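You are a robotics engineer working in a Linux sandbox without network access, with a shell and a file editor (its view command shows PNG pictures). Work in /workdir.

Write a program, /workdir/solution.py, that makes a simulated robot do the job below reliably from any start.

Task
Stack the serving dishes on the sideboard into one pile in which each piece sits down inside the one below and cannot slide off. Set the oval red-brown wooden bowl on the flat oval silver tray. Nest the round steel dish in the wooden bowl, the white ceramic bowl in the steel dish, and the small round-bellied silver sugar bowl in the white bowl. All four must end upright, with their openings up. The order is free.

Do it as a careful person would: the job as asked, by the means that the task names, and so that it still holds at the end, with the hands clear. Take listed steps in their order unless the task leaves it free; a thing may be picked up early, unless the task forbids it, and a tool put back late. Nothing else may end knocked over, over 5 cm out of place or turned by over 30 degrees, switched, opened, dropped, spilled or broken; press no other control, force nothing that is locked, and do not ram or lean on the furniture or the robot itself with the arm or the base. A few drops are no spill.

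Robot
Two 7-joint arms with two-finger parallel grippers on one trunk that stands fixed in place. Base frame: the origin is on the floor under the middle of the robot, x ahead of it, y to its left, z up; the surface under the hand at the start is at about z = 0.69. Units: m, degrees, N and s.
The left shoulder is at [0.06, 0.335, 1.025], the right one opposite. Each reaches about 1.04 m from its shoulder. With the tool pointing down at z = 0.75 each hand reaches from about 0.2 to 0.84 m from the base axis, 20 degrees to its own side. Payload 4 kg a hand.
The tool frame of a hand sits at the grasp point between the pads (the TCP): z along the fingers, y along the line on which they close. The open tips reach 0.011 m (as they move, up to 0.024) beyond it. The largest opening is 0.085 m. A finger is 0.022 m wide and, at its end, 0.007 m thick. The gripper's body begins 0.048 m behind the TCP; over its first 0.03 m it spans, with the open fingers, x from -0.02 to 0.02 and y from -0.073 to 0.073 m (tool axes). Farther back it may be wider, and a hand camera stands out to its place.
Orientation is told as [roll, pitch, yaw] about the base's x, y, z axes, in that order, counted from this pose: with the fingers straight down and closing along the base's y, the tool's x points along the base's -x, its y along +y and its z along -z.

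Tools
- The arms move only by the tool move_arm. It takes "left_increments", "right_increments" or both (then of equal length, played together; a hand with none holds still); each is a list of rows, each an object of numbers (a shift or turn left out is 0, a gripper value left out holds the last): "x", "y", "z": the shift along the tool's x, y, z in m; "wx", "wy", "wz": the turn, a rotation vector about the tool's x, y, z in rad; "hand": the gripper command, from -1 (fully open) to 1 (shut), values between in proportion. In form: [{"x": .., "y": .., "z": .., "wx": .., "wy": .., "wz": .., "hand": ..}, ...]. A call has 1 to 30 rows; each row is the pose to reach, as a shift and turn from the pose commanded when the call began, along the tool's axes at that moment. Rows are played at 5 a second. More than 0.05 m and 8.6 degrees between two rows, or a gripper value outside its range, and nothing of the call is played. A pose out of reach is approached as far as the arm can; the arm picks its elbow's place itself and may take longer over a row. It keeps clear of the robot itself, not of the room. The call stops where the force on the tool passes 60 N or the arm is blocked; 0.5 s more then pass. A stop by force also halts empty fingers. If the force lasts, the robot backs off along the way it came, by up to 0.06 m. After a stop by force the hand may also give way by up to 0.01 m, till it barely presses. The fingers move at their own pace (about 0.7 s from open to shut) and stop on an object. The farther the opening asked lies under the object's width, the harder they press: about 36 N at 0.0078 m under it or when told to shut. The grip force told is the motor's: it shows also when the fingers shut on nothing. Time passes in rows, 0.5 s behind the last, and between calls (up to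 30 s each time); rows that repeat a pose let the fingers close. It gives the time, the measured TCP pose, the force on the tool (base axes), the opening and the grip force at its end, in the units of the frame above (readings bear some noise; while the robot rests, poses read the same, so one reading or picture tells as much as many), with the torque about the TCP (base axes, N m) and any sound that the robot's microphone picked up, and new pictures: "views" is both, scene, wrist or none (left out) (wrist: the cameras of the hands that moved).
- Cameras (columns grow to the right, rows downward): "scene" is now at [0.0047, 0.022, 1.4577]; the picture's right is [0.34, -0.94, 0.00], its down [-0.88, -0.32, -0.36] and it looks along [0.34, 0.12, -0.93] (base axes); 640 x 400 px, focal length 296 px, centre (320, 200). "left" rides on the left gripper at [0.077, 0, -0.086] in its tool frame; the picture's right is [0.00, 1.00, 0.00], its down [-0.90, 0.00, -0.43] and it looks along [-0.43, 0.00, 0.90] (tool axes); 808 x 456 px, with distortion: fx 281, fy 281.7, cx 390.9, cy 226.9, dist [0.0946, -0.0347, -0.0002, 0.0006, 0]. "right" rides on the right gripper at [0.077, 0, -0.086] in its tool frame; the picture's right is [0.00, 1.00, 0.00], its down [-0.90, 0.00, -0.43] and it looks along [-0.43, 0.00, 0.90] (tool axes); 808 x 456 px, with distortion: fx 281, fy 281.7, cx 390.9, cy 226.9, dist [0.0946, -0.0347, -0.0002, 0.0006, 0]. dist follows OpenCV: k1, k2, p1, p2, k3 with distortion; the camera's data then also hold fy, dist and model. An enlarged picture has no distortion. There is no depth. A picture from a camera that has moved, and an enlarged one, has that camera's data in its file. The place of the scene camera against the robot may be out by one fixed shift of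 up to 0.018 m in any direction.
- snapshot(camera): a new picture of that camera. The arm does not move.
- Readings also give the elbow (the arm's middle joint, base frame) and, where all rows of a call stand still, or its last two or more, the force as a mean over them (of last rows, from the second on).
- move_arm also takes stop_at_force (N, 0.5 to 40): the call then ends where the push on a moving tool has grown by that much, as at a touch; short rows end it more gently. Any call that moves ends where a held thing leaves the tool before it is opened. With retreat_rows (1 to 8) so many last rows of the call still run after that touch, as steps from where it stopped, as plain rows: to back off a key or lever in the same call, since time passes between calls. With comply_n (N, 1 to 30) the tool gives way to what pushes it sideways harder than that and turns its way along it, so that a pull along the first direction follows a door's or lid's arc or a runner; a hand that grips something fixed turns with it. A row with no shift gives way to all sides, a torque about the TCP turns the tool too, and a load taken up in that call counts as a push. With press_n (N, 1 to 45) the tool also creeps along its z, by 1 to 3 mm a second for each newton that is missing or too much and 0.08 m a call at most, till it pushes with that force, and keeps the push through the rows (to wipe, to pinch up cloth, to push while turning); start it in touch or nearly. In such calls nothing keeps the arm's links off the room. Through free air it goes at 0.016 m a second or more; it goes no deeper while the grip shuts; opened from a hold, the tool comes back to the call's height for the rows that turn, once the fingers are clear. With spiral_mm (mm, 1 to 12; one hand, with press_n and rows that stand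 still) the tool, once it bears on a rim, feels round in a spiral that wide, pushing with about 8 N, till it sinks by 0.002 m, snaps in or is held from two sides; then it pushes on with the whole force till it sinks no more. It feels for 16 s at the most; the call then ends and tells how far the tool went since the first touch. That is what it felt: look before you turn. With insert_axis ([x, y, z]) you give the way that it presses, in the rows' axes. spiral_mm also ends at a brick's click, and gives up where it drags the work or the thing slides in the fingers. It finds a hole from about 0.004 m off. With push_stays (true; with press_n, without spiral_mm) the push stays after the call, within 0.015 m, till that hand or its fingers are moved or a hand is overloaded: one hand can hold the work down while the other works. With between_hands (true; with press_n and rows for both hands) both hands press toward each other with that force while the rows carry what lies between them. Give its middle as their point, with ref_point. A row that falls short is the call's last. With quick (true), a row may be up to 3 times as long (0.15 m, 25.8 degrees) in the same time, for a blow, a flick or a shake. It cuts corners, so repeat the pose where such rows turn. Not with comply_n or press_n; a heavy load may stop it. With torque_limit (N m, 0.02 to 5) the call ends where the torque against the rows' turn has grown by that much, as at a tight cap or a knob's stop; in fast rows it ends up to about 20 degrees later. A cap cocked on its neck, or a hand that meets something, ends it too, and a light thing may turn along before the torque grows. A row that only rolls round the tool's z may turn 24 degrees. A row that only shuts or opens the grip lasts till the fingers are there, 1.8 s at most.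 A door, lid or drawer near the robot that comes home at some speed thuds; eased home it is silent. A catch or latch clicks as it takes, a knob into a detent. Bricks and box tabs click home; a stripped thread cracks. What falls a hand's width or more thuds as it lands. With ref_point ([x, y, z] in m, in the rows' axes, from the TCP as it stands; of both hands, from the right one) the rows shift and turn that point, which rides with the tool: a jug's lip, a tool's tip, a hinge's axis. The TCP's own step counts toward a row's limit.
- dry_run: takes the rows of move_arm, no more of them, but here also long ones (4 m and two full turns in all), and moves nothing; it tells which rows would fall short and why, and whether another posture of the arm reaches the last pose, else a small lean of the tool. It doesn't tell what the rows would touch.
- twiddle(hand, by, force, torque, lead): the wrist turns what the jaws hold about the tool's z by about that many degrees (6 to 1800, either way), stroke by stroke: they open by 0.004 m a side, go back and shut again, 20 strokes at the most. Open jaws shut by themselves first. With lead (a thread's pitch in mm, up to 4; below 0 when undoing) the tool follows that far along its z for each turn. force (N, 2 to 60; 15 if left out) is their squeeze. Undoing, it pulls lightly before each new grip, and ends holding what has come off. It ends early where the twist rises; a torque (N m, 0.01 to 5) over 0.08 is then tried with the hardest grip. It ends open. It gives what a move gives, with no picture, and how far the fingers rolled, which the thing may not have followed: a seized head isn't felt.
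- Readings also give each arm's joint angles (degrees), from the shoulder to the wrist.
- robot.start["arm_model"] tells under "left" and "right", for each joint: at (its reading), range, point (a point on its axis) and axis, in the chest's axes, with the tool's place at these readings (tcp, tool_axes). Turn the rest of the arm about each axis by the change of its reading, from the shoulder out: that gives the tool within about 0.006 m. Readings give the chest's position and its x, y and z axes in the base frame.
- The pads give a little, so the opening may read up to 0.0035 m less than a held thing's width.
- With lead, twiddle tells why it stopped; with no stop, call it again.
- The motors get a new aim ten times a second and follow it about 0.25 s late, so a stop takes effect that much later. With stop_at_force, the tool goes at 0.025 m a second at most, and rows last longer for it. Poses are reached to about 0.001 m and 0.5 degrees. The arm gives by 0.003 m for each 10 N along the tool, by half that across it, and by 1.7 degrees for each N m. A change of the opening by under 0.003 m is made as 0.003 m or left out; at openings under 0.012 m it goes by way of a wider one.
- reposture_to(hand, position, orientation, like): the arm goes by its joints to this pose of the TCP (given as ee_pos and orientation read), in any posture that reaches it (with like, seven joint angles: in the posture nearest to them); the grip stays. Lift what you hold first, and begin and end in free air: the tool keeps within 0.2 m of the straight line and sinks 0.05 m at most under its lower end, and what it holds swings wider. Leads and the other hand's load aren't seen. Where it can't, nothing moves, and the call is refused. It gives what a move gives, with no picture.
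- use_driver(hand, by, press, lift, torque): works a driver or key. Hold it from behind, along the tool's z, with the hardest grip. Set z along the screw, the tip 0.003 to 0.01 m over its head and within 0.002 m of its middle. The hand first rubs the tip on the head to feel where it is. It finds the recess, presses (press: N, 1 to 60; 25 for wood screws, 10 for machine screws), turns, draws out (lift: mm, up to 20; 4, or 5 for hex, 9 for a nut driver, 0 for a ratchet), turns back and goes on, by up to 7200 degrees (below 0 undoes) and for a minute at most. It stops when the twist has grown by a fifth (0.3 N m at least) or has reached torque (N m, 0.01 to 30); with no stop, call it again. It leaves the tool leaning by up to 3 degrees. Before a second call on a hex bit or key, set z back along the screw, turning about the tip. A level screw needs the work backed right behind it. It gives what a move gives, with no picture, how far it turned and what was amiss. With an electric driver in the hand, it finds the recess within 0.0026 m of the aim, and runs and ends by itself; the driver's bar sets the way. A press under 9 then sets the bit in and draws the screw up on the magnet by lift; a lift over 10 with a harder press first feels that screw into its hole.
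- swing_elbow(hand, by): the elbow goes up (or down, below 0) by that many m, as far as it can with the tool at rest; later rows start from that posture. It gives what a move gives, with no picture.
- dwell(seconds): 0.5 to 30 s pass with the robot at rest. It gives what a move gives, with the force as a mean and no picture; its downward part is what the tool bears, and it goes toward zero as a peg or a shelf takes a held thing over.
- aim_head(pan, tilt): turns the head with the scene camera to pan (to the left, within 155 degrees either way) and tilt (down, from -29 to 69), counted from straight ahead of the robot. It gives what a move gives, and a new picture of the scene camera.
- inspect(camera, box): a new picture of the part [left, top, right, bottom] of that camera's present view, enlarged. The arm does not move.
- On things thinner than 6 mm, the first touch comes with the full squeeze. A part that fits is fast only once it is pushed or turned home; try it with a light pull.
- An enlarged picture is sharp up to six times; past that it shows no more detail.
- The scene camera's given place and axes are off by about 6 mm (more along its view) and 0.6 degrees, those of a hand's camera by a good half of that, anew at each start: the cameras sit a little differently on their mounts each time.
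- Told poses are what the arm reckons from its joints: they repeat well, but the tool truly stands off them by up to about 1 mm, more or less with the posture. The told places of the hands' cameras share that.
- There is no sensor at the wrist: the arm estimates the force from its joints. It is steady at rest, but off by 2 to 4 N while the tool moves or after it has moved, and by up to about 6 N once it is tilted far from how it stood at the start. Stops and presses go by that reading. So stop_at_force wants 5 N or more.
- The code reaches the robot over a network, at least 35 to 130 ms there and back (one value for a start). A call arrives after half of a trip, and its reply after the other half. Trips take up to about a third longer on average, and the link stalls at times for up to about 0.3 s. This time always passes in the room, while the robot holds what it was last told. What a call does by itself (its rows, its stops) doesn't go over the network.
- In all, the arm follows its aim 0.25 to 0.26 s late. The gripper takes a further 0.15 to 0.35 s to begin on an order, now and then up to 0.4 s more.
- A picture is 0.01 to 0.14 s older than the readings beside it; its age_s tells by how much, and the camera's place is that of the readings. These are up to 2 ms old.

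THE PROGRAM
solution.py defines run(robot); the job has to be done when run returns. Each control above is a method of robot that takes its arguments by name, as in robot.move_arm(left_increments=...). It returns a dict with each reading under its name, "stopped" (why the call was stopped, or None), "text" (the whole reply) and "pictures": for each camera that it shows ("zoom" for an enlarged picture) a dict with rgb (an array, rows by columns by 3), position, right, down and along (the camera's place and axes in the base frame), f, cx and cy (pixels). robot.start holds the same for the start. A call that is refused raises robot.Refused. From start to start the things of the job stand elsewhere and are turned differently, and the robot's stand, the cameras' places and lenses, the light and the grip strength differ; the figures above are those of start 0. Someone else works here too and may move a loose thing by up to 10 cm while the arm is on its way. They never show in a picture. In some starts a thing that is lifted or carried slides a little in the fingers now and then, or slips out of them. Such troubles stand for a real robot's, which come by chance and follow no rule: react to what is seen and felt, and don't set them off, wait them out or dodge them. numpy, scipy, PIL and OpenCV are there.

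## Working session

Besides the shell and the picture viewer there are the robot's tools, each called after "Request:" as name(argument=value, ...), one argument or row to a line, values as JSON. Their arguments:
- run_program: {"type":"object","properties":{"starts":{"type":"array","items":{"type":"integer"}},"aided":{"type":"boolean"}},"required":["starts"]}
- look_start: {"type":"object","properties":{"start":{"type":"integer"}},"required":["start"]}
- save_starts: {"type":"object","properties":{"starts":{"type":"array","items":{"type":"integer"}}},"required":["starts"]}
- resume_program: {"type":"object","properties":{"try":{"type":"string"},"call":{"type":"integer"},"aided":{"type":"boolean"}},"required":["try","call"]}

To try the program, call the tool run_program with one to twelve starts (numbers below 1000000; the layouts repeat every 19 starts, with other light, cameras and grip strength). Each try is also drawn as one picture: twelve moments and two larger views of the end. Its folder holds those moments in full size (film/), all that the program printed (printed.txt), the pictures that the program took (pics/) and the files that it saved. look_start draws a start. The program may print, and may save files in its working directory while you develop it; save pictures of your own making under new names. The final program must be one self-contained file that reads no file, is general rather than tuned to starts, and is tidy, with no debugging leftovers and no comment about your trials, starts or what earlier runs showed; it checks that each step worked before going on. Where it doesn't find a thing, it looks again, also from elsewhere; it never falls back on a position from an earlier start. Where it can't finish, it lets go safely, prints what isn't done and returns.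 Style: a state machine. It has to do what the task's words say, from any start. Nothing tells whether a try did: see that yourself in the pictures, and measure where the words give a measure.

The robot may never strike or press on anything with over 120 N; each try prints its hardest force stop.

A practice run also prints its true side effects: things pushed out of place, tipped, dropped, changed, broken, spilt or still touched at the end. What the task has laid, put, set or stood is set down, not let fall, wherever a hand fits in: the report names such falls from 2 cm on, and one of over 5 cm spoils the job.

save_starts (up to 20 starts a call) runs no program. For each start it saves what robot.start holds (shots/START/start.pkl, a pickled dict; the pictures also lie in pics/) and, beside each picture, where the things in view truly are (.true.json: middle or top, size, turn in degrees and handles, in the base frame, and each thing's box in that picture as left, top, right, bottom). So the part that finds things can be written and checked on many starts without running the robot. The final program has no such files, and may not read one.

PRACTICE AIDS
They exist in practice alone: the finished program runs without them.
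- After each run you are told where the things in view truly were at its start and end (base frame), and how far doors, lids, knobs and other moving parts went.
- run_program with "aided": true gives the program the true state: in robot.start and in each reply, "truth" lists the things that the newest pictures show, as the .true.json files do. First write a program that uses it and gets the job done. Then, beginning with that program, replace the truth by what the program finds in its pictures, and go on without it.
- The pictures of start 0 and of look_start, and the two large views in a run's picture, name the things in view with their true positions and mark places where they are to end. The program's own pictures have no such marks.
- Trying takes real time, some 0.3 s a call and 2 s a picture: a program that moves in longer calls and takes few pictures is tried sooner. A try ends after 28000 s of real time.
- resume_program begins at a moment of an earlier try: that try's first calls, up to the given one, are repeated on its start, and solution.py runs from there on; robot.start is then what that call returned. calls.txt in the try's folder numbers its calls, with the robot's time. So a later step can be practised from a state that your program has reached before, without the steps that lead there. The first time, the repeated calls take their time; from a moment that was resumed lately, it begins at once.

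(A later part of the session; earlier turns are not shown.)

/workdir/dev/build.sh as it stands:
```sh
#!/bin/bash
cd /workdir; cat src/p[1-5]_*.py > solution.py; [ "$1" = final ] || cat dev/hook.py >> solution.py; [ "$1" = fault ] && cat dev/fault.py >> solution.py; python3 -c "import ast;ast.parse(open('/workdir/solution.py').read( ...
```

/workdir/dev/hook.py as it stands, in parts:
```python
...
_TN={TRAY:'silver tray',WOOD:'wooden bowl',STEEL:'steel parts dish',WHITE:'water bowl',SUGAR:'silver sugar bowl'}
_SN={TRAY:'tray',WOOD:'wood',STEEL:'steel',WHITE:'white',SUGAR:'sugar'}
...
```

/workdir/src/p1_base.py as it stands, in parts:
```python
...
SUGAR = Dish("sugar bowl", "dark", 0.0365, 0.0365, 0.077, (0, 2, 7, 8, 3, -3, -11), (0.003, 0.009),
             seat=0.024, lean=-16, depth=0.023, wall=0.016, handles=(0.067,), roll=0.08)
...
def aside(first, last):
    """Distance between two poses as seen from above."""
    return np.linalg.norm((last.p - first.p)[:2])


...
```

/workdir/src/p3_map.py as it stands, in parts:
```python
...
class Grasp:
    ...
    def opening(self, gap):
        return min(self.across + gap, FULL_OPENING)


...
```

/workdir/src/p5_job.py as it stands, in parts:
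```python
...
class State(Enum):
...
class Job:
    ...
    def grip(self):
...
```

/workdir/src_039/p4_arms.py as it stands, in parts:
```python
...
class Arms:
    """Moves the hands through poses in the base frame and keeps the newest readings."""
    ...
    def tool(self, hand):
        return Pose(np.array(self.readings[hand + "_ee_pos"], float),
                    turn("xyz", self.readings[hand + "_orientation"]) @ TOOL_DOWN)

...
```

```bash
cd /workdir && grep -h -o "FAULT sugar[^|]*" runs/020_*/trace.txt runs/029_*/trace.txt; cp dev/fault.py dev/fault_all.py; cat > dev/fault.py <<'E'

# practice only: let the sugar bowl go during its carries, to exercise the recovery
_carry0=Job.carry; _move0=Arms.move; _setback0=Job.setback
def _carry(j):
    e=j.errand
    if not hasattr(j,'_drops'):
        rng=np.random.default_rng(int(abs(j.robot.start['left_ee_pos'][0])*1e4)+int(_time.time()))
        j._drops=[rng.uniform(0.16,0.2),rng.uniform(0.10,0.16),rng.uniform(0.03,0.10)]
    if e.dish is SUGAR and j._drops and e.base and aside(e.origin,e.target)>0.06:
        def move(hand,way,step=0.045,guard=None):
            near=[i for i,w in enumerate(way) if aside(w@e.held,e.target)<j._drops[0]]
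            if not near: return _move0(j.arms,hand,way,step,guard)
            _move0(j.arms,hand,way[:near[0]+1],step,guard); p=(j.arms.tool(hand)@e.held).p
            j.arms.grip(hand,j.arms.opening(hand)+0.006); j.arms.grip(hand,e.grasp.opening(0.024)); j.arms.grip(hand,e.grasp.across-0.012)
            j.robot.snapshot(camera=hand); t=j.robot.truth.get(_TN[e.dish],{}); j._drops.pop(0)
            j.robot.out.append('FAULT %s %s let go %.3f from the target %s at %s -> %s tilt %s'%(_SN[e.dish],'across' if e.grasp.across else 'wall',np.linalg.norm((p-e.target.p)[:2]),e.target.p[:2].round(3),p.round(3),t.get('centre'),t.get('tilt')))
            return False
        j.arms.move=move
    try: return _carry0(j)
    finally: j.arms.__dict__.pop('move',None)
Job.carry=_carry
def _setback(j,what,then,weight=1):
    r=_setback0(j,what,then,weight)
    if 'slipped' in what: j.setbacks-=weight
    return State.END if what.startswith('Not found') else r
Job.setback=_setback
E
dev/build.sh fault
```

```text
FAULT sugar let go 0.086 from the target at [0.362 0.26  0.885] -> [0.18, 0.572, 0.039] tilt 180
FAULT sugar let go 0.153 from the target at [0.352 0.37  0.885] -> [0.366, 0.445, 0.724] tilt 60
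FAULT sugar let go 0.068 from the target at [0.364 0.191 0.885] -> [0.394, 0.148, 0.771] tilt 55
FAULT sugar let go 0.039 from the target at [0.425 0.164 0.885] -> [0.426, 0.15, 0.767] tilt 59
FAULT sugar let go 0.114 from the target at [0.379 0.438 0.837] -> [0.336, 0.472, 0.729] tilt 0
FAULT sugar let go 0.124 from the target at [0.337 0.339 0.885] -> [0.361, 0.393, 0.737] tilt 29
FAULT sugar let go 0.123 from the target at [0.38  0.288 0.885] -> [0.403, 0.351, 0.729] tilt 60
FAULT sugar let go 0.132 from the target at [0.315 0.334 0.885] -> [0.26, 0.421, 0.724] tilt 60
FAULT sugar let go 0.057 from the target at [0.38  0.228 0.885] -> [0.413, 0.207, 0.778] tilt 52
FAULT sugar let go 0.020 from the target at [0.327 0.263 0.884] -> [0.307, 0.273, 0.771] tilt 11
FAULT sugar let go 0.044 from the target at [0.382 0.159 0.885] -> [0.397, 0.126, 0.774] tilt 4
FAULT sugar let go 0.134 from the target at [0.351 0.273 0.885] -> [0.331, 0.293, 0.039] tilt 60
1469 solution.py
```

Request:
run_program(
  starts=[39,40,43,44,45,46,47,49],
  aided=true,
)

```text
start 39: the program ran to its end; ended at 876 s after 369 calls; force stops 0; side effects: none; picture: runs/043_start39/film.png
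truly, at the start (base frame, m): wooden bowl middle [0.394, -0.149, 0.719], turned -98.0 degrees; silver tray middle [0.381, 0.176, 0.695], turned -92.0 degrees; steel parts dish middle [0.384, -0.452, 0.711], turned 4.0 degrees; wooden bowl top [0.394, -0.149, 0.698], turned -98.0 degrees; water bowl middle [0.591, -0.52, 0.719], turned -52.0 degrees; parts dish top [0.384, -0.452, 0.704], turned 4.0 degrees; silver sugar bowl middle [0.313, 0.469, 0.729], turned 76.0 degrees; water bowl top [0.591, -0.52, 0.695], turned -52.0 degrees; top left small parts cabinet drawer middle [0.559, -0.675, 0.938], slid to 0.0 (shut 0.0, open 0.125); sealed napkin carton middle [0.538, 0.085, 0.764], turned -87.0 degrees; moth sticker middle [0.315, -0.005, 0.691], its own corners [[0.31, 0.041, 0.69], [0.27, -0.017, 0.69], [0.319, -0.051, 0.69], [0.359, 0.006, 0.69]], 100% lying open; second left small parts cabinet drawer middle [0.559, -0.675, 0.865], slid to 0.0 (shut 0.0, open 0.125); napkin stand middle [0.538, 0.09, 0.767], turned -87.0 degrees; candle lantern middle [0.6, -0.147, 0.792], turned -86.0 degrees; pillar candle middle [0.6, -0.147, 0.751], turned -90.0 degrees; top second small parts cabinet drawer middle [0.559, -0.772, 0.938], slid to 0.0 (shut 0.0, open 0.125)
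truly, at the end (base frame, m): wooden bowl middle [0.385, 0.178, 0.722], turned -89.0 degrees; silver tray middle [0.381, 0.176, 0.695], turned -92.0 degrees; steel parts dish middle [0.385, 0.173, 0.734], turned -11.0 degrees; wooden bowl top [0.385, 0.178, 0.701], turned -89.0 degrees; water bowl middle [0.385, 0.172, 0.76], turned -54.0 degrees; parts dish top [0.385, 0.174, 0.727], turned -11.0 degrees; silver sugar bowl middle [0.389, 0.167, 0.774], turned -64.0 degrees; water bowl top [0.385, 0.174, 0.735], turned -54.0 degrees; loudspeaker middle [0.549, 0.364, 0.825], turned -93.0 degrees; speaker volume knob middle [0.455, 0.399, 0.736], turned to 0.0 degrees (shut 0.0, open 270.0); pepper shaker middle [0.552, -0.331, 0.734], turned -90.0 degrees; salt shaker middle [0.564, -0.281, 0.734], turned -90.0 degrees
truly, parts that move: top left small parts cabinet drawer slides from 0 (shut) to 125 (open) mm: 0 at the start, 0 to 0 on the way, 0 at the end; second left small parts cabinet drawer slides from 0 (shut) to 125 (open) mm: 0 at the start, 0 to 0 on the way, 0 at the end; top second small parts cabinet drawer slides from 0 (shut) to 125 (open) mm: 0 at the start, 0 to 0 on the way, 0 at the end; third left small parts cabinet drawer slides from 0 (shut) to 125 (open) mm: 0 at the start, 0 to 0 on the way, 0 at the end; speaker volume knob turns from 0 (shut) to 270 (open) degrees: 0 at the start, 0 to 0 on the way, 0 at the end; second second small parts cabinet drawer slides from 0 (shut) to 125 (open) mm: 0 at the start, 0 to 0 on the way, 0 at the end; top third small parts cabinet drawer slides from 0 (shut) to 125 (open) mm: 0 at the start, 0 to 0 on the way, 0 at the end; top sideboard drawer slides from 0 (shut) to 300 (open) mm: 0 at the start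, 0 to 0 on the way, 0 at the end
The sugar bowl slipped out.
The sugar bowl slipped out.
The sugar bowl has to go to a free spot first.
The fingers met something at the sugar bowl.
The sugar bowl has to go to a free spot first.
The sugar bowl slipped out.
The sugar bowl has to go to a free spot first.
The pile is complete.

start 40: the program ran to its end; ended at 1562 s after 601 calls; force stops 0; side effects: sugar bowl tipped; picture: runs/043_start40/film.png
truly, at the start (base frame, m): wooden bowl middle [0.334, -0.183, 0.719], turned -88.0 degrees; silver tray middle [0.364, 0.237, 0.695], turned -85.0 degrees; steel parts dish middle [0.358, -0.51, 0.711], turned -58.0 degrees; wooden bowl top [0.334, -0.183, 0.698], turned -88.0 degrees; water bowl middle [0.606, -0.483, 0.719], turned -140.0 degrees; parts dish top [0.358, -0.51, 0.704], turned -58.0 degrees; silver sugar bowl middle [0.365, 0.482, 0.729], turned 11.0 degrees; water bowl top [0.606, -0.483, 0.695], turned -140.0 degrees; top left small parts cabinet drawer middle [0.559, -0.675, 0.938], slid to 0.0 (shut 0.0, open 0.125); second left small parts cabinet drawer middle [0.559, -0.675, 0.865], slid to 0.0 (shut 0.0, open 0.125); top second small parts cabinet drawer middle [0.559, -0.772, 0.938], slid to 0.0 (shut 0.0, open 0.125); third left small parts cabinet drawer middle [0.559, -0.675, 0.792], slid to 0.0 (shut 0.0, open 0.125); second second small parts cabinet drawer middle [0.559, -0.772, 0.865], slid to 0.0 (shut 0.0, open 0.125); bottom left small parts cabinet drawer middle [0.559, -0.675, 0.719], slid to 0.0 (shut 0.0, open 0.125); third second small parts cabinet drawer middle [0.559, -0.772, 0.792], slid to 0.0 (shut 0.0, open 0.125); sealed napkin carton middle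 [0.538, 0.085, 0.764], turned -87.0 degrees
truly, at the end (base frame, m): wooden bowl middle [0.364, 0.238, 0.722], turned 94.0 degrees; silver tray middle [0.363, 0.237, 0.695], turned -84.0 degrees; steel parts dish middle [0.364, 0.232, 0.739], turned -20.0 degrees; wooden bowl top [0.364, 0.238, 0.701], turned 94.0 degrees; water bowl middle [0.363, 0.24, 0.76], turned -100.0 degrees; parts dish top [0.364, 0.229, 0.733], turned -20.0 degrees; silver sugar bowl middle [0.256, 1.525, 0.034], turned 25.0 degrees; water bowl top [0.364, 0.231, 0.738], turned -100.0 degrees; loudspeaker middle [0.549, 0.364, 0.825], turned -93.0 degrees; speaker volume knob middle [0.455, 0.399, 0.736], turned to 0.0 degrees (shut 0.0, open 270.0); pepper shaker middle [0.552, -0.331, 0.734], turned -90.0 degrees; salt shaker middle [0.564, -0.281, 0.734], turned -90.0 degrees
truly, parts that move: top left small parts cabinet drawer slides from 0 (shut) to 125 (open) mm: 0 at the start, 0 to 0 on the way, 0 at the end; second left small parts cabinet drawer slides from 0 (shut) to 125 (open) mm: 0 at the start, 0 to 0 on the way, 0 at the end; top second small parts cabinet drawer slides from 0 (shut) to 125 (open) mm: 0 at the start, 0 to 0 on the way, 0 at the end; third left small parts cabinet drawer slides from 0 (shut) to 125 (open) mm: 0 at the start, 0 to 0 on the way, 0 at the end; second second small parts cabinet drawer slides from 0 (shut) to 125 (open) mm: 0 at the start, 0 to 0 on the way, 0 at the end; bottom left small parts cabinet drawer slides from 0 (shut) to 125 (open) mm: 0 at the start, 0 to 0 on the way, 0 at the end; third second small parts cabinet drawer slides from 0 (shut) to 125 (open) mm: 0 at the start, 0 to 0 on the way, 0 at the end; speaker volume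 knob turns from 0 (shut) to 270 (open) degrees: 0 at the start, 0 to 0 on the way, 0 at the end
The sugar bowl slipped out.
The sugar bowl has to go to a free spot first.
The fingers met something at the sugar bowl.
The white bowl has to go to a free spot first.
The steel dish has to go to a free spot first.
The fingers met something at the steel dish.
The steel dish has to go to a free spot first.
The wooden bowl doesn't sit right.
The sugar bowl has to go to a free spot first.
The sugar bowl slipped out.
The sugar bowl has to go to a free spot first.
The sugar bowl slipped out.
Not found: sugar bowl

start 43: the program ran to its end; ended at 806 s after 363 calls; force stops 0; side effects: none; picture: runs/043_start43/film.png
truly, at the start (base frame, m): wooden bowl middle [0.428, -0.177, 0.719], turned 90.0 degrees; silver tray middle [0.431, 0.126, 0.695], turned -92.0 degrees; steel parts dish middle [0.399, -0.48, 0.711], turned -126.0 degrees; wooden bowl top [0.428, -0.177, 0.698], turned 90.0 degrees; water bowl middle [0.61, -0.53, 0.719], turned -90.0 degrees; parts dish top [0.399, -0.48, 0.704], turned -126.0 degrees; silver sugar bowl middle [0.386, 0.374, 0.729], turned -95.0 degrees; water bowl top [0.61, -0.53, 0.695], turned -90.0 degrees; top left small parts cabinet drawer middle [0.609, -0.725, 0.938], slid to 0.0 (shut 0.0, open 0.125); second left small parts cabinet drawer middle [0.609, -0.725, 0.865], slid to 0.0 (shut 0.0, open 0.125); sealed napkin carton middle [0.587, 0.035, 0.764], turned -87.0 degrees; top second small parts cabinet drawer middle [0.609, -0.822, 0.938], slid to 0.0 (shut 0.0, open 0.125); third left small parts cabinet drawer middle [0.609, -0.725, 0.792], slid to 0.0 (shut 0.0, open 0.125); napkin stand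 middle [0.588, 0.04, 0.767], turned -87.0 degrees; moth sticker middle [0.365, -0.055, 0.691], its own corners [[0.36, -0.009, 0.69], [0.32, -0.067, 0.69], [0.369, -0.101, 0.69], [0.409, -0.044, 0.69]], 100% lying open; candle lantern middle [0.65, -0.197, 0.792], turned -86.0 degrees
truly, at the end (base frame, m): wooden bowl middle [0.43, 0.12, 0.722], turned 79.0 degrees; silver tray middle [0.431, 0.126, 0.695], turned -92.0 degrees; steel parts dish middle [0.43, 0.12, 0.738], turned -138.0 degrees; water bowl middle [0.43, 0.12, 0.761], turned -87.0 degrees; silver sugar bowl middle [0.419, 0.113, 0.775], turned -170.0 degrees; loudspeaker middle [0.599, 0.314, 0.825], turned -93.0 degrees; speaker volume knob middle [0.505, 0.349, 0.736], turned to 0.0 degrees (shut 0.0, open 270.0)
truly, parts that move: top left small parts cabinet drawer slides from 0 (shut) to 125 (open) mm: 0 at the start, 0 to 0 on the way, 0 at the end; second left small parts cabinet drawer slides from 0 (shut) to 125 (open) mm: 0 at the start, 0 to 0 on the way, 0 at the end; top second small parts cabinet drawer slides from 0 (shut) to 125 (open) mm: 0 at the start, 0 to 0 on the way, 0 at the end; third left small parts cabinet drawer slides from 0 (shut) to 125 (open) mm: 0 at the start, 0 to 0 on the way, 0 at the end; speaker volume knob turns from 0 (shut) to 270 (open) degrees: 0 at the start, 0 to 0 on the way, 0 at the end; second second small parts cabinet drawer slides from 0 (shut) to 125 (open) mm: 0 at the start, 0 to 0 on the way, 0 at the end; top sideboard drawer slides from 0 (shut) to 300 (open) mm: 0 at the start, 0 to 0 on the way, 0 at the end; window end sideboard door turns from 0 (shut) to 100 (open) degrees: 0 at the start, 0 to 0 on the way, 0 at the end
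The sugar bowl slipped out.
The sugar bowl slipped out.
The sugar bowl has to go to a free spot first.
The sugar bowl slipped out.
The sugar bowl has to go to a free spot first.
The white bowl doesn't sit right.
The pile is complete.

start 44: the program ran to its end; ended at 1825 s after 657 calls; force stops 0; side effects: sugar bowl tipped; picture: runs/043_start44/film.png
truly, at the start (base frame, m): wooden bowl middle [0.394, -0.099, 0.719], turned -98.0 degrees; silver tray middle [0.381, 0.226, 0.695], turned -92.0 degrees; steel parts dish middle [0.369, -0.598, 0.711], turned 71.0 degrees; wooden bowl top [0.394, -0.099, 0.698], turned -98.0 degrees; water bowl middle [0.589, -0.434, 0.719], turned -88.0 degrees; parts dish top [0.369, -0.598, 0.704], turned 71.0 degrees; silver sugar bowl middle [0.376, 0.455, 0.729], turned -108.0 degrees; water bowl top [0.589, -0.434, 0.695], turned -88.0 degrees; top left small parts cabinet drawer middle [0.559, -0.625, 0.938], slid to 0.0 (shut 0.0, open 0.125); second left small parts cabinet drawer middle [0.559, -0.625, 0.865], slid to 0.0 (shut 0.0, open 0.125); third left small parts cabinet drawer middle [0.559, -0.625, 0.792], slid to 0.0 (shut 0.0, open 0.125); top second small parts cabinet drawer middle [0.559, -0.722, 0.938], slid to 0.0 (shut 0.0, open 0.125); second second small parts cabinet drawer middle [0.559, -0.722, 0.865], slid to 0.0 (shut 0.0, open 0.125); bottom left small parts cabinet drawer middle [0.559, -0.625, 0.719], slid to 0.0 (shut 0.0, open 0.125); third second small parts cabinet drawer middle [0.559, -0.722, 0.792], slid to 0.0 (shut 0.0, open 0.125); sealed napkin carton middle [0.538, 0.135, 0.764], turned -87.0 degrees
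truly, at the end (base frame, m): wooden bowl middle [0.384, 0.225, 0.722], turned -90.0 degrees; silver tray middle [0.381, 0.226, 0.695], turned -92.0 degrees; steel parts dish middle [0.384, 0.223, 0.737], turned 85.0 degrees; wooden bowl top [0.384, 0.225, 0.701], turned -90.0 degrees; water bowl middle [0.384, 0.225, 0.762], turned 43.0 degrees; parts dish top [0.384, 0.222, 0.73], turned 85.0 degrees; silver sugar bowl middle [0.401, 0.562, 0.729], turned 120.0 degrees; water bowl top [0.386, 0.224, 0.738], turned 43.0 degrees; loudspeaker middle [0.553, 0.413, 0.825], turned -93.0 degrees; speaker volume knob middle [0.46, 0.448, 0.736], turned to 0.0 degrees (shut 0.0, open 270.0); sealed napkin carton middle [0.538, 0.135, 0.764], turned -87.0 degrees; pepper shaker middle [0.552, -0.281, 0.734], turned -90.0 degrees; top left small parts cabinet drawer middle [0.559, -0.625, 0.938], slid to 0.0 (shut 0.0, open 0.125); salt shaker middle [0.564, -0.231, 0.734], turned -90.0 degrees
truly, parts that move: top left small parts cabinet drawer slides from 0 (shut) to 125 (open) mm: 0 at the start, 0 to 0 on the way, 0 at the end; second left small parts cabinet drawer slides from 0 (shut) to 125 (open) mm: 0 at the start, 0 to 0 on the way, 0 at the end; third left small parts cabinet drawer slides from 0 (shut) to 125 (open) mm: 0 at the start, 0 to 0 on the way, 0 at the end; top second small parts cabinet drawer slides from 0 (shut) to 125 (open) mm: 0 at the start, 0 to 0 on the way, 0 at the end; second second small parts cabinet drawer slides from 0 (shut) to 125 (open) mm: 0 at the start, 0 to 0 on the way, 0 at the end; bottom left small parts cabinet drawer slides from 0 (shut) to 125 (open) mm: 0 at the start, 0 to 0 on the way, 0 at the end; third second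 small parts cabinet drawer slides from 0 (shut) to 125 (open) mm: 0 at the start, 0 to 0 on the way, 0 at the end; speaker volume knob turns from 0 (shut) to 270 (open) degrees: 0 at the start, 0 to 0 on the way, 0 at the end
The sugar bowl slipped out.
The sugar bowl slipped out.
The sugar bowl isn't between the fingers.
The fingers met something at the sugar bowl.
The sugar bowl isn't where it was.
The sugar bowl slipped out.
The sugar bowl isn't where it was.
The sugar bowl slipped out.
The sugar bowl isn't where it was.
The sugar bowl isn't between the fingers.
The fingers met something at the sugar bowl.
The sugar bowl isn't between the fingers.
The sugar bowl isn't between the fingers.
The sugar bowl slipped out.
The fingers met something at the sugar bowl.
The fingers met something at the sugar bowl.
The fingers met something at the sugar bowl.
The fingers met something at the sugar bowl.
The sugar bowl isn't where it was.
The sugar bowl slipped out.
The sugar bowl isn't where it was.
The fingers met something at the sugar bowl.
The fingers met something at the sugar bowl.
The fingers met something at the sugar bowl.
The fingers met something at the sugar bowl.
The fingers met something at the sugar bowl.
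Not done: the sugar bowl doesn't sit in the white bowl.

start 45: the program ran to its end; ended at 797 s after 343 calls; force stops 0; side effects: none; picture: runs/043_start45/film.png
truly, at the start (base frame, m): wooden bowl middle [0.314, -0.202, 0.719], turned 66.0 degrees; silver tray middle [0.331, 0.176, 0.695], turned -92.0 degrees; steel parts dish middle [0.32, -0.543, 0.711], turned 34.0 degrees; wooden bowl top [0.314, -0.202, 0.698], turned 66.0 degrees; water bowl middle [0.561, -0.543, 0.719], turned 78.0 degrees; parts dish top [0.32, -0.543, 0.704], turned 34.0 degrees; silver sugar bowl middle [0.349, 0.534, 0.729], turned -77.0 degrees; water bowl top [0.561, -0.543, 0.695], turned 78.0 degrees; top left small parts cabinet drawer middle [0.509, -0.675, 0.938], slid to 0.0 (shut 0.0, open 0.125); second left small parts cabinet drawer middle [0.509, -0.675, 0.865], slid to 0.0 (shut 0.0, open 0.125); third left small parts cabinet drawer middle [0.509, -0.675, 0.792], slid to 0.0 (shut 0.0, open 0.125); sealed napkin carton middle [0.488, 0.085, 0.764], turned -87.0 degrees; top second small parts cabinet drawer middle [0.509, -0.772, 0.938], slid to 0.0 (shut 0.0, open 0.125); candle lantern middle [0.55, -0.147, 0.792], turned -86.0 degrees; pillar candle middle [0.55, -0.147, 0.751], turned -90.0 degrees; napkin stand middle [0.488, 0.09, 0.767], turned -87.0 degrees
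truly, at the end (base frame, m): wooden bowl middle [0.332, 0.18, 0.722], turned 92.0 degrees; silver tray middle [0.331, 0.176, 0.695], turned -92.0 degrees; steel parts dish middle [0.332, 0.176, 0.738], turned -52.0 degrees; wooden bowl top [0.332, 0.18, 0.701], turned 92.0 degrees; water bowl middle [0.332, 0.176, 0.762], turned 157.0 degrees; parts dish top [0.333, 0.177, 0.731], turned -52.0 degrees; silver sugar bowl middle [0.359, 0.448, 0.729], turned -74.0 degrees; water bowl top [0.332, 0.176, 0.737], turned 157.0 degrees; loudspeaker middle [0.499, 0.364, 0.825], turned -93.0 degrees; speaker volume knob middle [0.406, 0.399, 0.736], turned to 0.0 degrees (shut 0.0, open 270.0); pepper shaker middle [0.502, -0.331, 0.734], turned -90.0 degrees; salt shaker middle [0.514, -0.281, 0.734], turned -90.0 degrees; sealed napkin carton middle [0.488, 0.085, 0.764], turned -87.0 degrees; candle lantern middle [0.55, -0.147, 0.792], turned -86.0 degrees; pillar candle middle [0.55, -0.147, 0.751], turned -90.0 degrees; top left small parts cabinet drawer middle [0.509, -0.675, 0.938], slid to 0.0 (shut 0.0, open 0.125)
truly, parts that move: top left small parts cabinet drawer slides from 0 (shut) to 125 (open) mm: 0 at the start, 0 to 0 on the way, 0 at the end; second left small parts cabinet drawer slides from 0 (shut) to 125 (open) mm: 0 at the start, 0 to 0 on the way, 0 at the end; third left small parts cabinet drawer slides from 0 (shut) to 125 (open) mm: 0 at the start, 0 to 0 on the way, 0 at the end; top second small parts cabinet drawer slides from 0 (shut) to 125 (open) mm: 0 at the start, 0 to 0 on the way, 0 at the end; second second small parts cabinet drawer slides from 0 (shut) to 125 (open) mm: 0 at the start, 0 to 0 on the way, 0 at the end; bottom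 left small parts cabinet drawer slides from 0 (shut) to 125 (open) mm: 0 at the start, 0 to 0 on the way, 0 at the end; speaker volume knob turns from 0 (shut) to 270 (open) degrees: 0 at the start, 0 to 0 on the way, 0 at the end; top third small parts cabinet drawer slides from 0 (shut) to 125 (open) mm: 0 at the start, 0 to 0 on the way, 0 at the end
The sugar bowl isn't where it was.
The sugar bowl isn't where it was.
The hand didn't get to the sugar bowl.
The hand didn't get to the sugar bowl.
The hand didn't get to the sugar bowl.
The hand didn't get to the sugar bowl.
The hand didn't get to the sugar bowl.
The hand didn't get to the sugar bowl.
The hand didn't get to the sugar bowl.
The hand didn't get to the sugar bowl.
The hand didn't get to the sugar bowl.
The hand didn't get to the sugar bowl.
No way to move the sugar bowl.
No way to move the sugar bowl.
Not done: the sugar bowl doesn't sit in the white bowl.

start 46: the program ran to its end; ended at 500 s after 214 calls; force stops 0; side effects: sugar bowl tipped; picture: runs/043_start46/film.png
truly, at the start (base frame, m): wooden bowl middle [0.358, -0.24, 0.719], turned 112.0 degrees; silver tray middle [0.381, 0.176, 0.695], turned -92.0 degrees; steel parts dish middle [0.35, -0.629, 0.711], turned -87.0 degrees; wooden bowl top [0.358, -0.24, 0.698], turned 112.0 degrees; water bowl middle [0.553, -0.533, 0.719], turned -180.0 degrees; parts dish top [0.35, -0.629, 0.704], turned -87.0 degrees; silver sugar bowl middle [0.383, 0.457, 0.729], turned -77.0 degrees; water bowl top [0.553, -0.533, 0.695], turned -180.0 degrees; top left small parts cabinet drawer middle [0.559, -0.675, 0.938], slid to 0.0 (shut 0.0, open 0.125); second left small parts cabinet drawer middle [0.559, -0.675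, 0.865], slid to 0.0 (shut 0.0, open 0.125); top second small parts cabinet drawer middle [0.559, -0.772, 0.938], slid to 0.0 (shut 0.0, open 0.125); third left small parts cabinet drawer middle [0.559, -0.675, 0.792], slid to 0.0 (shut 0.0, open 0.125); second second small parts cabinet drawer middle [0.559, -0.772, 0.865], slid to 0.0 (shut 0.0, open 0.125); candle lantern middle [0.6, -0.147, 0.792], turned -86.0 degrees; pillar candle middle [0.6, -0.147, 0.751], turned -90.0 degrees; third second small parts cabinet drawer middle [0.559, -0.772, 0.792], slid to 0.0 (shut 0.0, open 0.125)
truly, at the end (base frame, m): wooden bowl middle [0.381, 0.177, 0.722], turned -88.0 degrees; silver tray middle [0.381, 0.176, 0.695], turned -92.0 degrees; steel parts dish middle [0.381, 0.173, 0.738], turned -53.0 degrees; wooden bowl top [0.381, 0.177, 0.701], turned -88.0 degrees; water bowl middle [0.381, 0.175, 0.764], turned -123.0 degrees; parts dish top [0.382, 0.172, 0.731], turned -53.0 degrees; silver sugar bowl middle [0.276, 0.26, 0.725], turned -123.0 degrees; water bowl top [0.381, 0.174, 0.739], turned -123.0 degrees; loudspeaker middle [0.549, 0.364, 0.825], turned -93.0 degrees; speaker volume knob middle [0.455, 0.399, 0.736], turned to 0.0 degrees (shut 0.0, open 270.0); pepper shaker middle [0.552, -0.331, 0.734], turned -90.0 degrees; salt shaker middle [0.564, -0.281, 0.734], turned -90.0 degrees
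truly, parts that move: top left small parts cabinet drawer slides from 0 (shut) to 125 (open) mm: 0 at the start, 0 to 0 on the way, 0 at the end; second left small parts cabinet drawer slides from 0 (shut) to 125 (open) mm: 0 at the start, 0 to 0 on the way, 0 at the end; top second small parts cabinet drawer slides from 0 (shut) to 125 (open) mm: 0 at the start, 0 to 0 on the way, 0 at the end; third left small parts cabinet drawer slides from 0 (shut) to 125 (open) mm: 0 at the start, 0 to 0 on the way, 0 at the end; second second small parts cabinet drawer slides from 0 (shut) to 125 (open) mm: 0 at the start, 0 to 0 on the way, 0 at the end; third second small parts cabinet drawer slides from 0 (shut) to 125 (open) mm: 0 at the start, 0 to 0 on the way, 0 at the end; bottom left small parts cabinet drawer slides from 0 (shut) to 125 (open) mm: 0 at the start, 0 to 0 on the way, 0 at the end; speaker volume knob turns from 0 (shut) to 270 (open) degrees: 0 at the start, 0 to 0 on the way, 0 at the end
The sugar bowl slipped out.
The sugar bowl slipped out.
Not found: sugar bowl

start 47: the program ran to its end; ended at 804 s after 342 calls; force stops 0; side effects: none; picture: runs/043_start47/film.png
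truly, at the start (base frame, m): wooden bowl middle [0.285, -0.095, 0.719], turned 87.0 degrees; silver tray middle [0.331, 0.226, 0.695], turned -92.0 degrees; steel parts dish middle [0.349, -0.398, 0.711], turned -83.0 degrees; wooden bowl top [0.285, -0.095, 0.698], turned 87.0 degrees; water bowl middle [0.544, -0.436, 0.719], turned -178.0 degrees; parts dish top [0.349, -0.398, 0.704], turned -83.0 degrees; silver sugar bowl middle [0.347, 0.59, 0.729], turned 4.0 degrees; water bowl top [0.544, -0.436, 0.695], turned -178.0 degrees; top left small parts cabinet drawer middle [0.509, -0.625, 0.938], slid to 0.0 (shut 0.0, open 0.125); second left small parts cabinet drawer middle [0.509, -0.625, 0.865], slid to 0.0 (shut 0.0, open 0.125); top second small parts cabinet drawer middle [0.509, -0.722, 0.938], slid to 0.0 (shut 0.0, open 0.125); sealed napkin carton middle [0.488, 0.135, 0.764], turned -87.0 degrees; second second small parts cabinet drawer middle [0.509, -0.722, 0.865], slid to 0.0 (shut 0.0, open 0.125); third left small parts cabinet drawer middle [0.509, -0.625, 0.792], slid to 0.0 (shut 0.0, open 0.125); napkin stand middle [0.488, 0.14, 0.767], turned -87.0 degrees; candle lantern middle [0.55, -0.097, 0.792], turned -86.0 degrees
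truly, at the end (base frame, m): wooden bowl middle [0.332, 0.23, 0.722], turned -91.0 degrees; silver tray middle [0.331, 0.226, 0.695], turned -92.0 degrees; steel parts dish middle [0.332, 0.225, 0.736], turned 59.0 degrees; wooden bowl top [0.332, 0.23, 0.701], turned -91.0 degrees; water bowl middle [0.332, 0.227, 0.758], turned -44.0 degrees; parts dish top [0.332, 0.224, 0.729], turned 59.0 degrees; silver sugar bowl middle [0.337, 0.226, 0.773], turned -30.0 degrees; water bowl top [0.332, 0.225, 0.734], turned -44.0 degrees; loudspeaker middle [0.499, 0.414, 0.825], turned -93.0 degrees; speaker volume knob middle [0.405, 0.449, 0.736], turned to 0.0 degrees (shut 0.0, open 270.0); sealed napkin carton middle [0.488, 0.135, 0.764], turned -87.0 degrees; pepper shaker middle [0.502, -0.281, 0.734], turned -90.0 degrees; top left small parts cabinet drawer middle [0.509, -0.625, 0.938], slid to 0.0 (shut 0.0, open 0.125); salt shaker middle [0.514, -0.231, 0.734], turned -90.0 degrees; napkin stand middle [0.488, 0.14, 0.767], turned -87.0 degrees; second left small parts cabinet drawer middle [0.509, -0.625, 0.865], slid to 0.0 (shut 0.0, open 0.125)
truly, parts that move: top left small parts cabinet drawer slides from 0 (shut) to 125 (open) mm: 0 at the start, 0 to 0 on the way, 0 at the end; second left small parts cabinet drawer slides from 0 (shut) to 125 (open) mm: 0 at the start, 0 to 0 on the way, 0 at the end; top second small parts cabinet drawer slides from 0 (shut) to 125 (open) mm: 0 at the start, 0 to 0 on the way, 0 at the end; second second small parts cabinet drawer slides from 0 (shut) to 125 (open) mm: 0 at the start, 0 to 0 on the way, 0 at the end; third left small parts cabinet drawer slides from 0 (shut) to 125 (open) mm: 0 at the start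, 0 to 0 on the way, 0 at the end; third second small parts cabinet drawer slides from 0 (shut) to 125 (open) mm: 0 at the start, 0 to 0 on the way, 0 at the end; bottom left small parts cabinet drawer slides from 0 (shut) to 125 (open) mm: 0 at the start, 0 to 0 on the way, 0 at the end; second third small parts cabinet drawer slides from 0 (shut) to 125 (open) mm: 0 at the start, 0 to 0 on the way, 0 at the end
The sugar bowl slipped out.
The sugar bowl slipped out.
The sugar bowl slipped out.
The sugar bowl has to go to a free spot first.
The fingers met something at the sugar bowl.
The sugar bowl has to go to a free spot first.
The white bowl doesn't sit right.
The white bowl slipped out.
The white bowl doesn't sit right.
The pile is complete.

start 49: the program ran to its end; ended at 424 s after 182 calls; force stops 0; side effects: sugar bowl tipped; picture: runs/043_start49/film.png
truly, at the start (base frame, m): wooden bowl middle [0.371, -0.197, 0.719], turned 0.0 degrees; silver tray middle [0.326, 0.238, 0.695], turned -89.0 degrees; steel parts dish middle [0.317, -0.465, 0.711], turned -89.0 degrees; wooden bowl top [0.371, -0.197, 0.698], turned 0.0 degrees; water bowl middle [0.596, -0.544, 0.719], turned 50.0 degrees; parts dish top [0.317, -0.465, 0.704], turned -89.0 degrees; silver sugar bowl middle [0.32, 0.446, 0.729], turned 174.0 degrees; water bowl top [0.596, -0.544, 0.695], turned 50.0 degrees; top left small parts cabinet drawer middle [0.559, -0.674, 0.938], slid to 0.0 (shut 0.0, open 0.125); second left small parts cabinet drawer middle [0.559, -0.674, 0.865], slid to 0.0 (shut 0.0, open 0.125); top second small parts cabinet drawer middle [0.559, -0.771, 0.938], slid to 0.0 (shut 0.0, open 0.125); second second small parts cabinet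 drawer middle [0.559, -0.771, 0.865], slid to 0.0 (shut 0.0, open 0.125); third left small parts cabinet drawer middle [0.559, -0.674, 0.792], slid to 0.0 (shut 0.0, open 0.125); moth sticker middle [0.315, -0.005, 0.691], its own corners [[0.31, 0.041, 0.69], [0.27, -0.017, 0.69], [0.319, -0.051, 0.69], [0.359, 0.006, 0.69]], 100% lying open; sealed napkin carton middle [0.537, 0.085, 0.764], turned -87.0 degrees; top third small parts cabinet drawer middle [0.559, -0.868, 0.938], slid to 0.0 (shut 0.0, open 0.125)
truly, at the end (base frame, m): wooden bowl middle [0.328, 0.24, 0.722], turned 93.0 degrees; silver tray middle [0.326, 0.238, 0.695], turned -89.0 degrees; steel parts dish middle [0.328, 0.24, 0.738], turned -97.0 degrees; wooden bowl top [0.328, 0.24, 0.701], turned 93.0 degrees; water bowl middle [0.328, 0.238, 0.763], turned -155.0 degrees; parts dish top [0.328, 0.241, 0.731], turned -97.0 degrees; silver sugar bowl middle [0.312, 0.449, 0.724], turned 147.0 degrees; water bowl top [0.328, 0.239, 0.739], turned -155.0 degrees; loudspeaker middle [0.549, 0.364, 0.825], turned -93.0 degrees; speaker volume knob middle [0.455, 0.399, 0.736], turned to 0.0 degrees (shut 0.0, open 270.0); pepper shaker middle [0.552, -0.33, 0.734], turned -90.0 degrees; salt shaker middle [0.564, -0.281, 0.734], turned -90.0 degrees
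truly, parts that move: top left small parts cabinet drawer slides from 0 (shut) to 125 (open) mm: 0 at the start, 0 to 0 on the way, 0 at the end; second left small parts cabinet drawer slides from 0 (shut) to 125 (open) mm: 0 at the start, 0 to 0 on the way, 0 at the end; top second small parts cabinet drawer slides from 0 (shut) to 125 (open) mm: 0 at the start, 0 to 0 on the way, 0 at the end; second second small parts cabinet drawer slides from 0 (shut) to 125 (open) mm: 0 at the start, 0 to 0 on the way, 0 at the end; third left small parts cabinet drawer slides from 0 (shut) to 125 (open) mm: 0 at the start, 0 to 0 on the way, 0 at the end; top third small parts cabinet drawer slides from 0 (shut) to 125 (open) mm: 0 at the start, 0 to 0 on the way, 0 at the end; third second small parts cabinet drawer slides from 0 (shut) to 125 (open) mm: 0 at the start, 0 to 0 on the way, 0 at the end; speaker volume knob turns from 0 (shut) to 270 (open) degrees: 0 at the start, 0 to 0 on the way, 0 at the end
The sugar bowl slipped out.
Not found: sugar bowl
```

```bash
cd /workdir; for s in 39 40 43 44 45 46 47 49; do echo "== $s"; grep -o "FAULT sugar[^|]*" runs/043_start$s/trace.txt; done; echo; echo "== 45"; awk '/sugar->/{f=1} f' runs/043_start45/trace.txt | cut -c1-210 | head -24; echo "== 49";  awk '/sugar->/{f=1} f' runs/043_start49/trace.txt | cut -c1-230 | tail -4; echo "== 46";  tail -3 runs/043_start46/trace.txt | cut -c1-230
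```

```text
== 39
FAULT sugar across let go 0.172 from the target [0.382 0.172] at [0.38  0.344 0.843] -> [0.38, 0.383, 0.729] tilt 0
FAULT sugar across let go 0.150 from the target [0.384 0.171] at [0.368 0.319 0.885] -> [0.293, 0.262, 0.733] tilt 64
FAULT sugar across let go 0.069 from the target [0.383 0.176] at [0.392 0.108 0.886] -> [0.391, 0.141, 0.783] tilt 63
== 40
FAULT sugar across let go 0.172 from the target [0.359 0.234] at [0.368 0.406 0.846] -> [0.414, 0.467, 0.724] tilt 60
FAULT sugar across let go 0.136 from the target [0.359 0.235] at [0.367 0.371 0.886] -> [0.392, 0.432, 0.724] tilt 60
FAULT sugar across let go 0.086 from the target [0.36  0.234] at [0.367 0.32  0.886] -> [0.256, 1.525, 0.034] tilt 60
== 43
FAULT sugar across let go 0.197 from the target [0.434 0.128] at [0.421 0.324 0.842] -> [0.409, 0.315, 0.729] tilt 0
FAULT sugar across let go 0.120 from the target [0.435 0.127] at [0.416 0.245 0.886] -> [0.335, 0.23, 0.723] tilt 62
FAULT sugar across let go 0.039 from the target [0.436 0.125] at [0.443 0.086 0.884] -> [0.428, 0.088, 0.772] tilt 5
== 44
FAULT sugar across let go 0.185 from the target [0.387 0.231] at [0.382 0.416 0.855] -> [0.366, 0.417, 0.729] tilt 0
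FAULT sugar across let go 0.102 from the target [0.386 0.233] at [0.38  0.334 0.885] -> [0.353, 0.567, 0.729] tilt 180
== 45
== 46
FAULT sugar across let go 0.171 from the target [0.383 0.18 ] at [0.361 0.35  0.885] -> [0.361, 0.359, 0.738] tilt 21
FAULT sugar across let go 0.134 from the target [0.381 0.183] at [0.358 0.315 0.889] -> [0.276, 0.26, 0.725] tilt 81
== 47
FAULT sugar across let go 0.185 from the target [0.329 0.223] at [0.317 0.408 0.846] -> [0.324, 0.425, 0.729] tilt 0
FAULT sugar across let go 0.112 from the target [0.331 0.224] at [0.323 0.335 0.885] -> [0.326, 0.338, 0.79] tilt 13
FAULT sugar across let go 0.065 from the target [0.331 0.224] at [0.341 0.287 0.888] -> [0.346, 0.258, 0.766] tilt 48
== 49
FAULT sugar across let go 0.156 from the target [0.333 0.237] at [0.354 0.392 0.866] -> [0.312, 0.449, 0.724] tilt 60

== 45
131 309s CHOOSE ACROSS left sugar->white side 0->0 yaw 57->61
134 315s REACH  0.40/1.0 e-13,79,-1 y-3 | **MOVED@133 silver sugar bowl [0.349, 0.534, 0.729]->[0.355, 0.485, 0.729] yaw -77.0->-75.0 tilt 0 | **MOVED@134 silver sugar bowl [0.355, 0.485, 0.729]->[0.356, 0.474,
141 330s SURVEY **MOVED@135 silver sugar bowl [0.356, 0.474, 0.729]->[0.359, 0.448, 0.729] yaw -75.0->-74.0 tilt 0 | sugar 0.35/2.0 1.40/2.0 1.19/2.0 0.53/1.8 0.64/1.9 e3,28,-15 t1/0 y2 | white 1.59/1.8 e1,1,-2
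144 342s CHOOSE ACROSS left sugar->white side 0->0 yaw 78->61
147 348s REACH  2.01/1.0 e0,2,-1 y2 | >>> The sugar bowl isn't where it was.
153 362s SURVEY sugar 1.79/2.0 e0,2,-1 y2 | white 1.61/1.8 e1,1,-2 | steel  e1,1,0 t0/1 | wood c0.79 c0.68 e1,-1,-3 y-1 | tray c1.16 c1.13 e1,1,1
156 372s CHOOSE ACROSS left sugar->white side 0->0 yaw 93->91
159 381s REACH  !!@159  row 12 (left hand): the force on the tool changed by as much as  | >>> The hand didn't get to the sugar bowl.
166 394s SURVEY sugar 1.61/1.0 e2,2,-1 y-1 | white 1.62/1.8 e1,1,-2 | steel  e1,1,0 t0/1 | wood c0.79 c0.74 e1,-1,-3 y-1 | tray c1.22 c1.21 e1,1,1
169 403s CHOOSE ACROSS left sugar->white side 0->0 yaw 90->91
172 411s REACH  !!@172  row 11 (left hand): the force on the tool changed by as much as  | >>> The hand didn't get to the sugar bowl.
178 423s SURVEY sugar 1.67/1.0 e2,2,-1 y-1 | white 1.60/1.8 e1,1,-2 | steel  e1,1,0 t0/1 | wood c0.82 c0.74 e1,-1,-3 y-1 | tray c1.19 c1.17 e1,1,1
181 432s CHOOSE ACROSS left sugar->white side 0->0 yaw 90->76
184 440s REACH  !!@184  row 11 (left hand): the force on the tool changed by as much as  | >>> The hand didn't get to the sugar bowl.
191 454s SURVEY sugar 1.61/1.0 e2,1,-1 y-1 | white 1.62/1.8 e1,1,-2 | steel  e1,1,0 t0/1 | wood c0.82 c0.70 e1,-1,-3 y-1 | tray c1.18 c1.16 e1,1,1
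194 463s CHOOSE ACROSS left sugar->white side 0->0 yaw 90->91
197 471s REACH  !!@197  row 11 (left hand): the force on the tool changed by as much as  | >>> The hand didn't get to the sugar bowl.
203 483s SURVEY sugar 1.64/1.0 e-1,2,-1 y2 | white 1.63/1.8 e1,1,-2 | steel  e1,1,0 t0/1 | wood c0.82 c0.73 e1,-1,-3 y-1 | tray c1.19 c1.13 e1,1,1
206 492s CHOOSE ACROSS left sugar->white side 0->0 yaw 93->76
209 501s REACH  !!@209  row 11 (left hand): the force on the tool changed by as much as  | >>> The hand didn't get to the sugar bowl.
216 515s SURVEY sugar 1.58/1.0 e-1,1,-1 y2 | white 1.63/1.8 e1,1,-2 | steel  e1,1,0 t0/1 | wood c0.81 c0.76 e1,-1,-3 y-1 | tray c1.19 c1.16 e1,1,1
219 524s CHOOSE ACROSS left sugar->white side 0->0 yaw 93->76
222 533s REACH  !!@222  row 11 (left hand): the force on the tool changed by as much as  | >>> The hand didn't get to the sugar bowl.
228 545s SURVEY sugar 1.75/1.0 e2,2,-1 y-1 | white 1.63/1.8 e1,1,-2 | steel  e1,1,0 t0/1 | wood c0.81 c0.71 e1,-1,-3 y-1 | tray c1.13 c1.10 e1,1,1
== 49
146 336s CARRY  HELD 1.05,1.14,1.13,1.04/1.2 e0,1,0 t1/0 y-0 lean-1 pitch-1 deep22 | white 1.38/1.0 e-1,4,-3 t0/2 | FAULT sugar across let go 0.156 from the target [0.333 0.237] at [0.354 0.392 0.866] -> [0.312, 0.449, 0.724] tilt
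146 336s CARRY  >>> The sugar bowl slipped out.
156 354s SURVEY sugar 0.53/2.8 0.49/4.0 0.33/3.0 0.35/3.6 0.44/3.2 T0.71/3.1 T0.75/2.7 T0.66/3.5 T0.83/2.5 T0.73/3.0 T0.74/2.3 NONE | white 1.49/3.1 e0,0,-3 t0/3 | steel  e0,-2,0 t0/4 | wood c0.95 c0.95 e0,0,0 y-4 | tray c1.02 c1.
182 423s SWEEP  sugar 0.31/4.7 0.36/6.0 0.38/4.0 0.41/6.8 0.40/4.0 T0.64/5.5 T0.97/4.4 T0.70/4.5 T0.47/5.3 T0.50/5.2 T0.55/3.2 NONE | white 1.46/5.1 e1,-1,-3 t0/3 | steel  e1,-3,0 t0/4 | wood c0.81 c0.79 e0,0,0 y-4 | tray c0.83 c1
== 46
177 410s CARRY  >>> The sugar bowl slipped out.
188 431s SURVEY sugar 0.13/3.0 0.51/4.0 0.49/3.8 0.39/3.6 0.42/3.5 T0.59/4.0 T0.57/3.8 T0.70/3.6 T0.70/3.4 T0.70/3.7 T0.56/2.7 NONE | white 1.45/3.3 e1,3,-4 t0/3 | steel  e1,5,0 t0/4 | wood c0.71 c0.62 e1,0,0 y-3 | tray c1.39 c1.4
214 499s SWEEP  sugar 0.15/4.5 0.35/6.0 0.37/4.0 0.35/7.0 0.31/5.4 T0.50/6.6 T0.49/6.8 T0.64/4.9 T0.49/6.4 T0.46/4.2 T0.61/2.6 NONE | white 1.43/5.6 e2,1,-4 t0/3 | steel  e2,3,0 t0/4 | wood c0.70 c0.68 e1,0,0 y-3 | tray c1.21 c1.2
```

```bash
cd /workdir && awk '/sugar->/{f=1} f' runs/043_start44/trace.txt | sed 's/| white.*| tray[^|]*//' | cut -c1-190 | head -34
```

```text
131 305s CHOOSE ACROSS left sugar->white side 0->0 yaw 30->28
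136 316s REACH  1.89/1.0 e2,1,-1 y3 | 1.56/0.9 e2,2,-1 y3
138 319s GRIP   w0.0745 Fz-2
145 327s CARRY  HELD 1.24,1.24,1.23,1.14/1.3 e1,0,1 y2 lean0 pitch-0 deep24 | white 1.50/1.1 e0,3,-3 t0/3 | FAULT sugar across let go 0.185 from the target [0.387 0.231] at [0.382 0.416 0.85
145 327s CARRY  >>> The sugar bowl slipped out.
155 347s SURVEY sugar 0.82/3.0 1.59/3.0 0.40/2.8 1.66/3.0 0.58/2.8 e1,1,-1 y3 
158 358s CHOOSE ACROSS left sugar->white side 0->0 yaw 57->58
163 368s REACH  1.79/1.0 e1,2,-1 y3 | 1.56/0.9 e3,2,-1 y3
165 371s GRIP   w0.0733 Fz-2
172 380s CARRY  HELD 1.12,1.13,1.08,1.07/1.3 e1,0,1 y3 lean0 pitch-0 deep24 | white 1.52/1.0 e0,4,-3 t0/3 | FAULT sugar across let go 0.102 from the target [0.386 0.233] at [0.38  0.334 0.88
172 380s CARRY  >>> The sugar bowl slipped out.
183 400s SURVEY sugar 0.38/3.2 0.47/2.8 0.33/2.9 0.35/3.5 0.76/2.8 T0.93/2.2 T0.53/3.6 T0.73/2.8 T0.88/2.2 T0.62/3.4 T0.63/3.3 NONE 
208 467s SWEEP  sugar 0.22/5.0 0.47/7.0 0.36/5.7 0.41/4.1 0.29/5.0 T1.22/4.6 T0.48/6.1 T0.63/4.6 T0.55/5.2 T0.47/6.9 T0.51/6.3 e1,2,-10 t20/180 y-36 
212 506s CHOOSE ACROSS left sugar->white side 0->0 yaw 35->43
217 516s REACH  1.08/1.0 e2,0,-7 t21/180 y-37 | 0.90/1.0 e-2,0,-20 t17/180 y-36 | >>> The sugar bowl isn't between the fingers.
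227 544s SURVEY sugar 1.09/2.7 0.50/1.8 0.46/1.9 0.54/1.8 0.42/2.6 T1.00/2.7 T0.73/2.2 T0.74/2.2 T0.77/2.0 T0.72/2.5 T0.81/1.7 e1,0,-6 t23/180 y-7 
230 570s CHOOSE left sugar->white side -163->-167 yaw 111->103
235 579s REACH  1.09/0.9 e1,0,-6 t20/180 y-6 | !!@235  row 8 (left hand): the force on the tool changed by as much as w | >>> The fingers met something at the sugar bowl.
245 598s SURVEY sugar 0.93/2.7 0.89/2.7 0.50/2.6 0.48/2.8 0.57/2.8 T1.01/2.7 T0.66/2.6 T0.84/2.5 T0.75/2.6 T0.65/2.3 T0.68/1.6 e2,-15,-1 t0/180 y-8 
248 622s CHOOSE ACROSS left sugar->white side 0->0 yaw 64->43
251 628s REACH  0.76/1.0 e1,-10,-1 t0/180 y-8 | >>> The sugar bowl isn't where it was.
258 644s SURVEY sugar 1.22/2.0 e1,0,-7 t15/180 y-74 
261 654s CHOOSE ACROSS left sugar->white side 0->0 yaw 43->43
266 664s REACH  1.18/1.0 e1,0,-7 t15/180 y-74 | 1.06/0.9 e2,1,-7 t18/180 y-75
268 668s GRIP   !!@268  row 4 (left hand): the held thing left the tool; the commanded p | w0.0585 Fz-2
268 668s CARRY  >>> The sugar bowl slipped out.
278 688s SURVEY sugar 0.90/2.7 0.50/2.0 0.43/1.9 0.62/1.9 0.56/2.7 T1.01/2.7 T0.70/2.2 T0.80/2.1 T0.72/2.0 T0.75/2.5 T0.80/1.8 e-1,-1,16 t16/180 y-73 
281 712s CHOOSE ACROSS left sugar->white side 0->0 yaw 43->43
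284 719s REACH  0.96/1.0 e-1,-9,1 t13/180 y-73 | >>> The sugar bowl isn't where it was.
291 734s SURVEY sugar 1.12/2.0 e-1,-8,1 t14/180 y-37 
294 744s CHOOSE ACROSS left sugar->white side 0->0 yaw 34->28
299 755s REACH  0.96/1.0 e-1,-6,-3 t14/180 y-38 | 0.86/0.9 e1,1,-8 t20/180 y-38
301 759s GRIP   w0.0654 Fz-2
304 762s CARRY  HELD 0.23,0.51,0.47,0.43/1.2 e-2,-3,-2 t14/179 y-37 lean-0 pitch0 deep24 | white 1.34/1.0 e1,1,-2 t0/6 | !!@304  row 7 (left hand): the held thing left the tool; the commande
```

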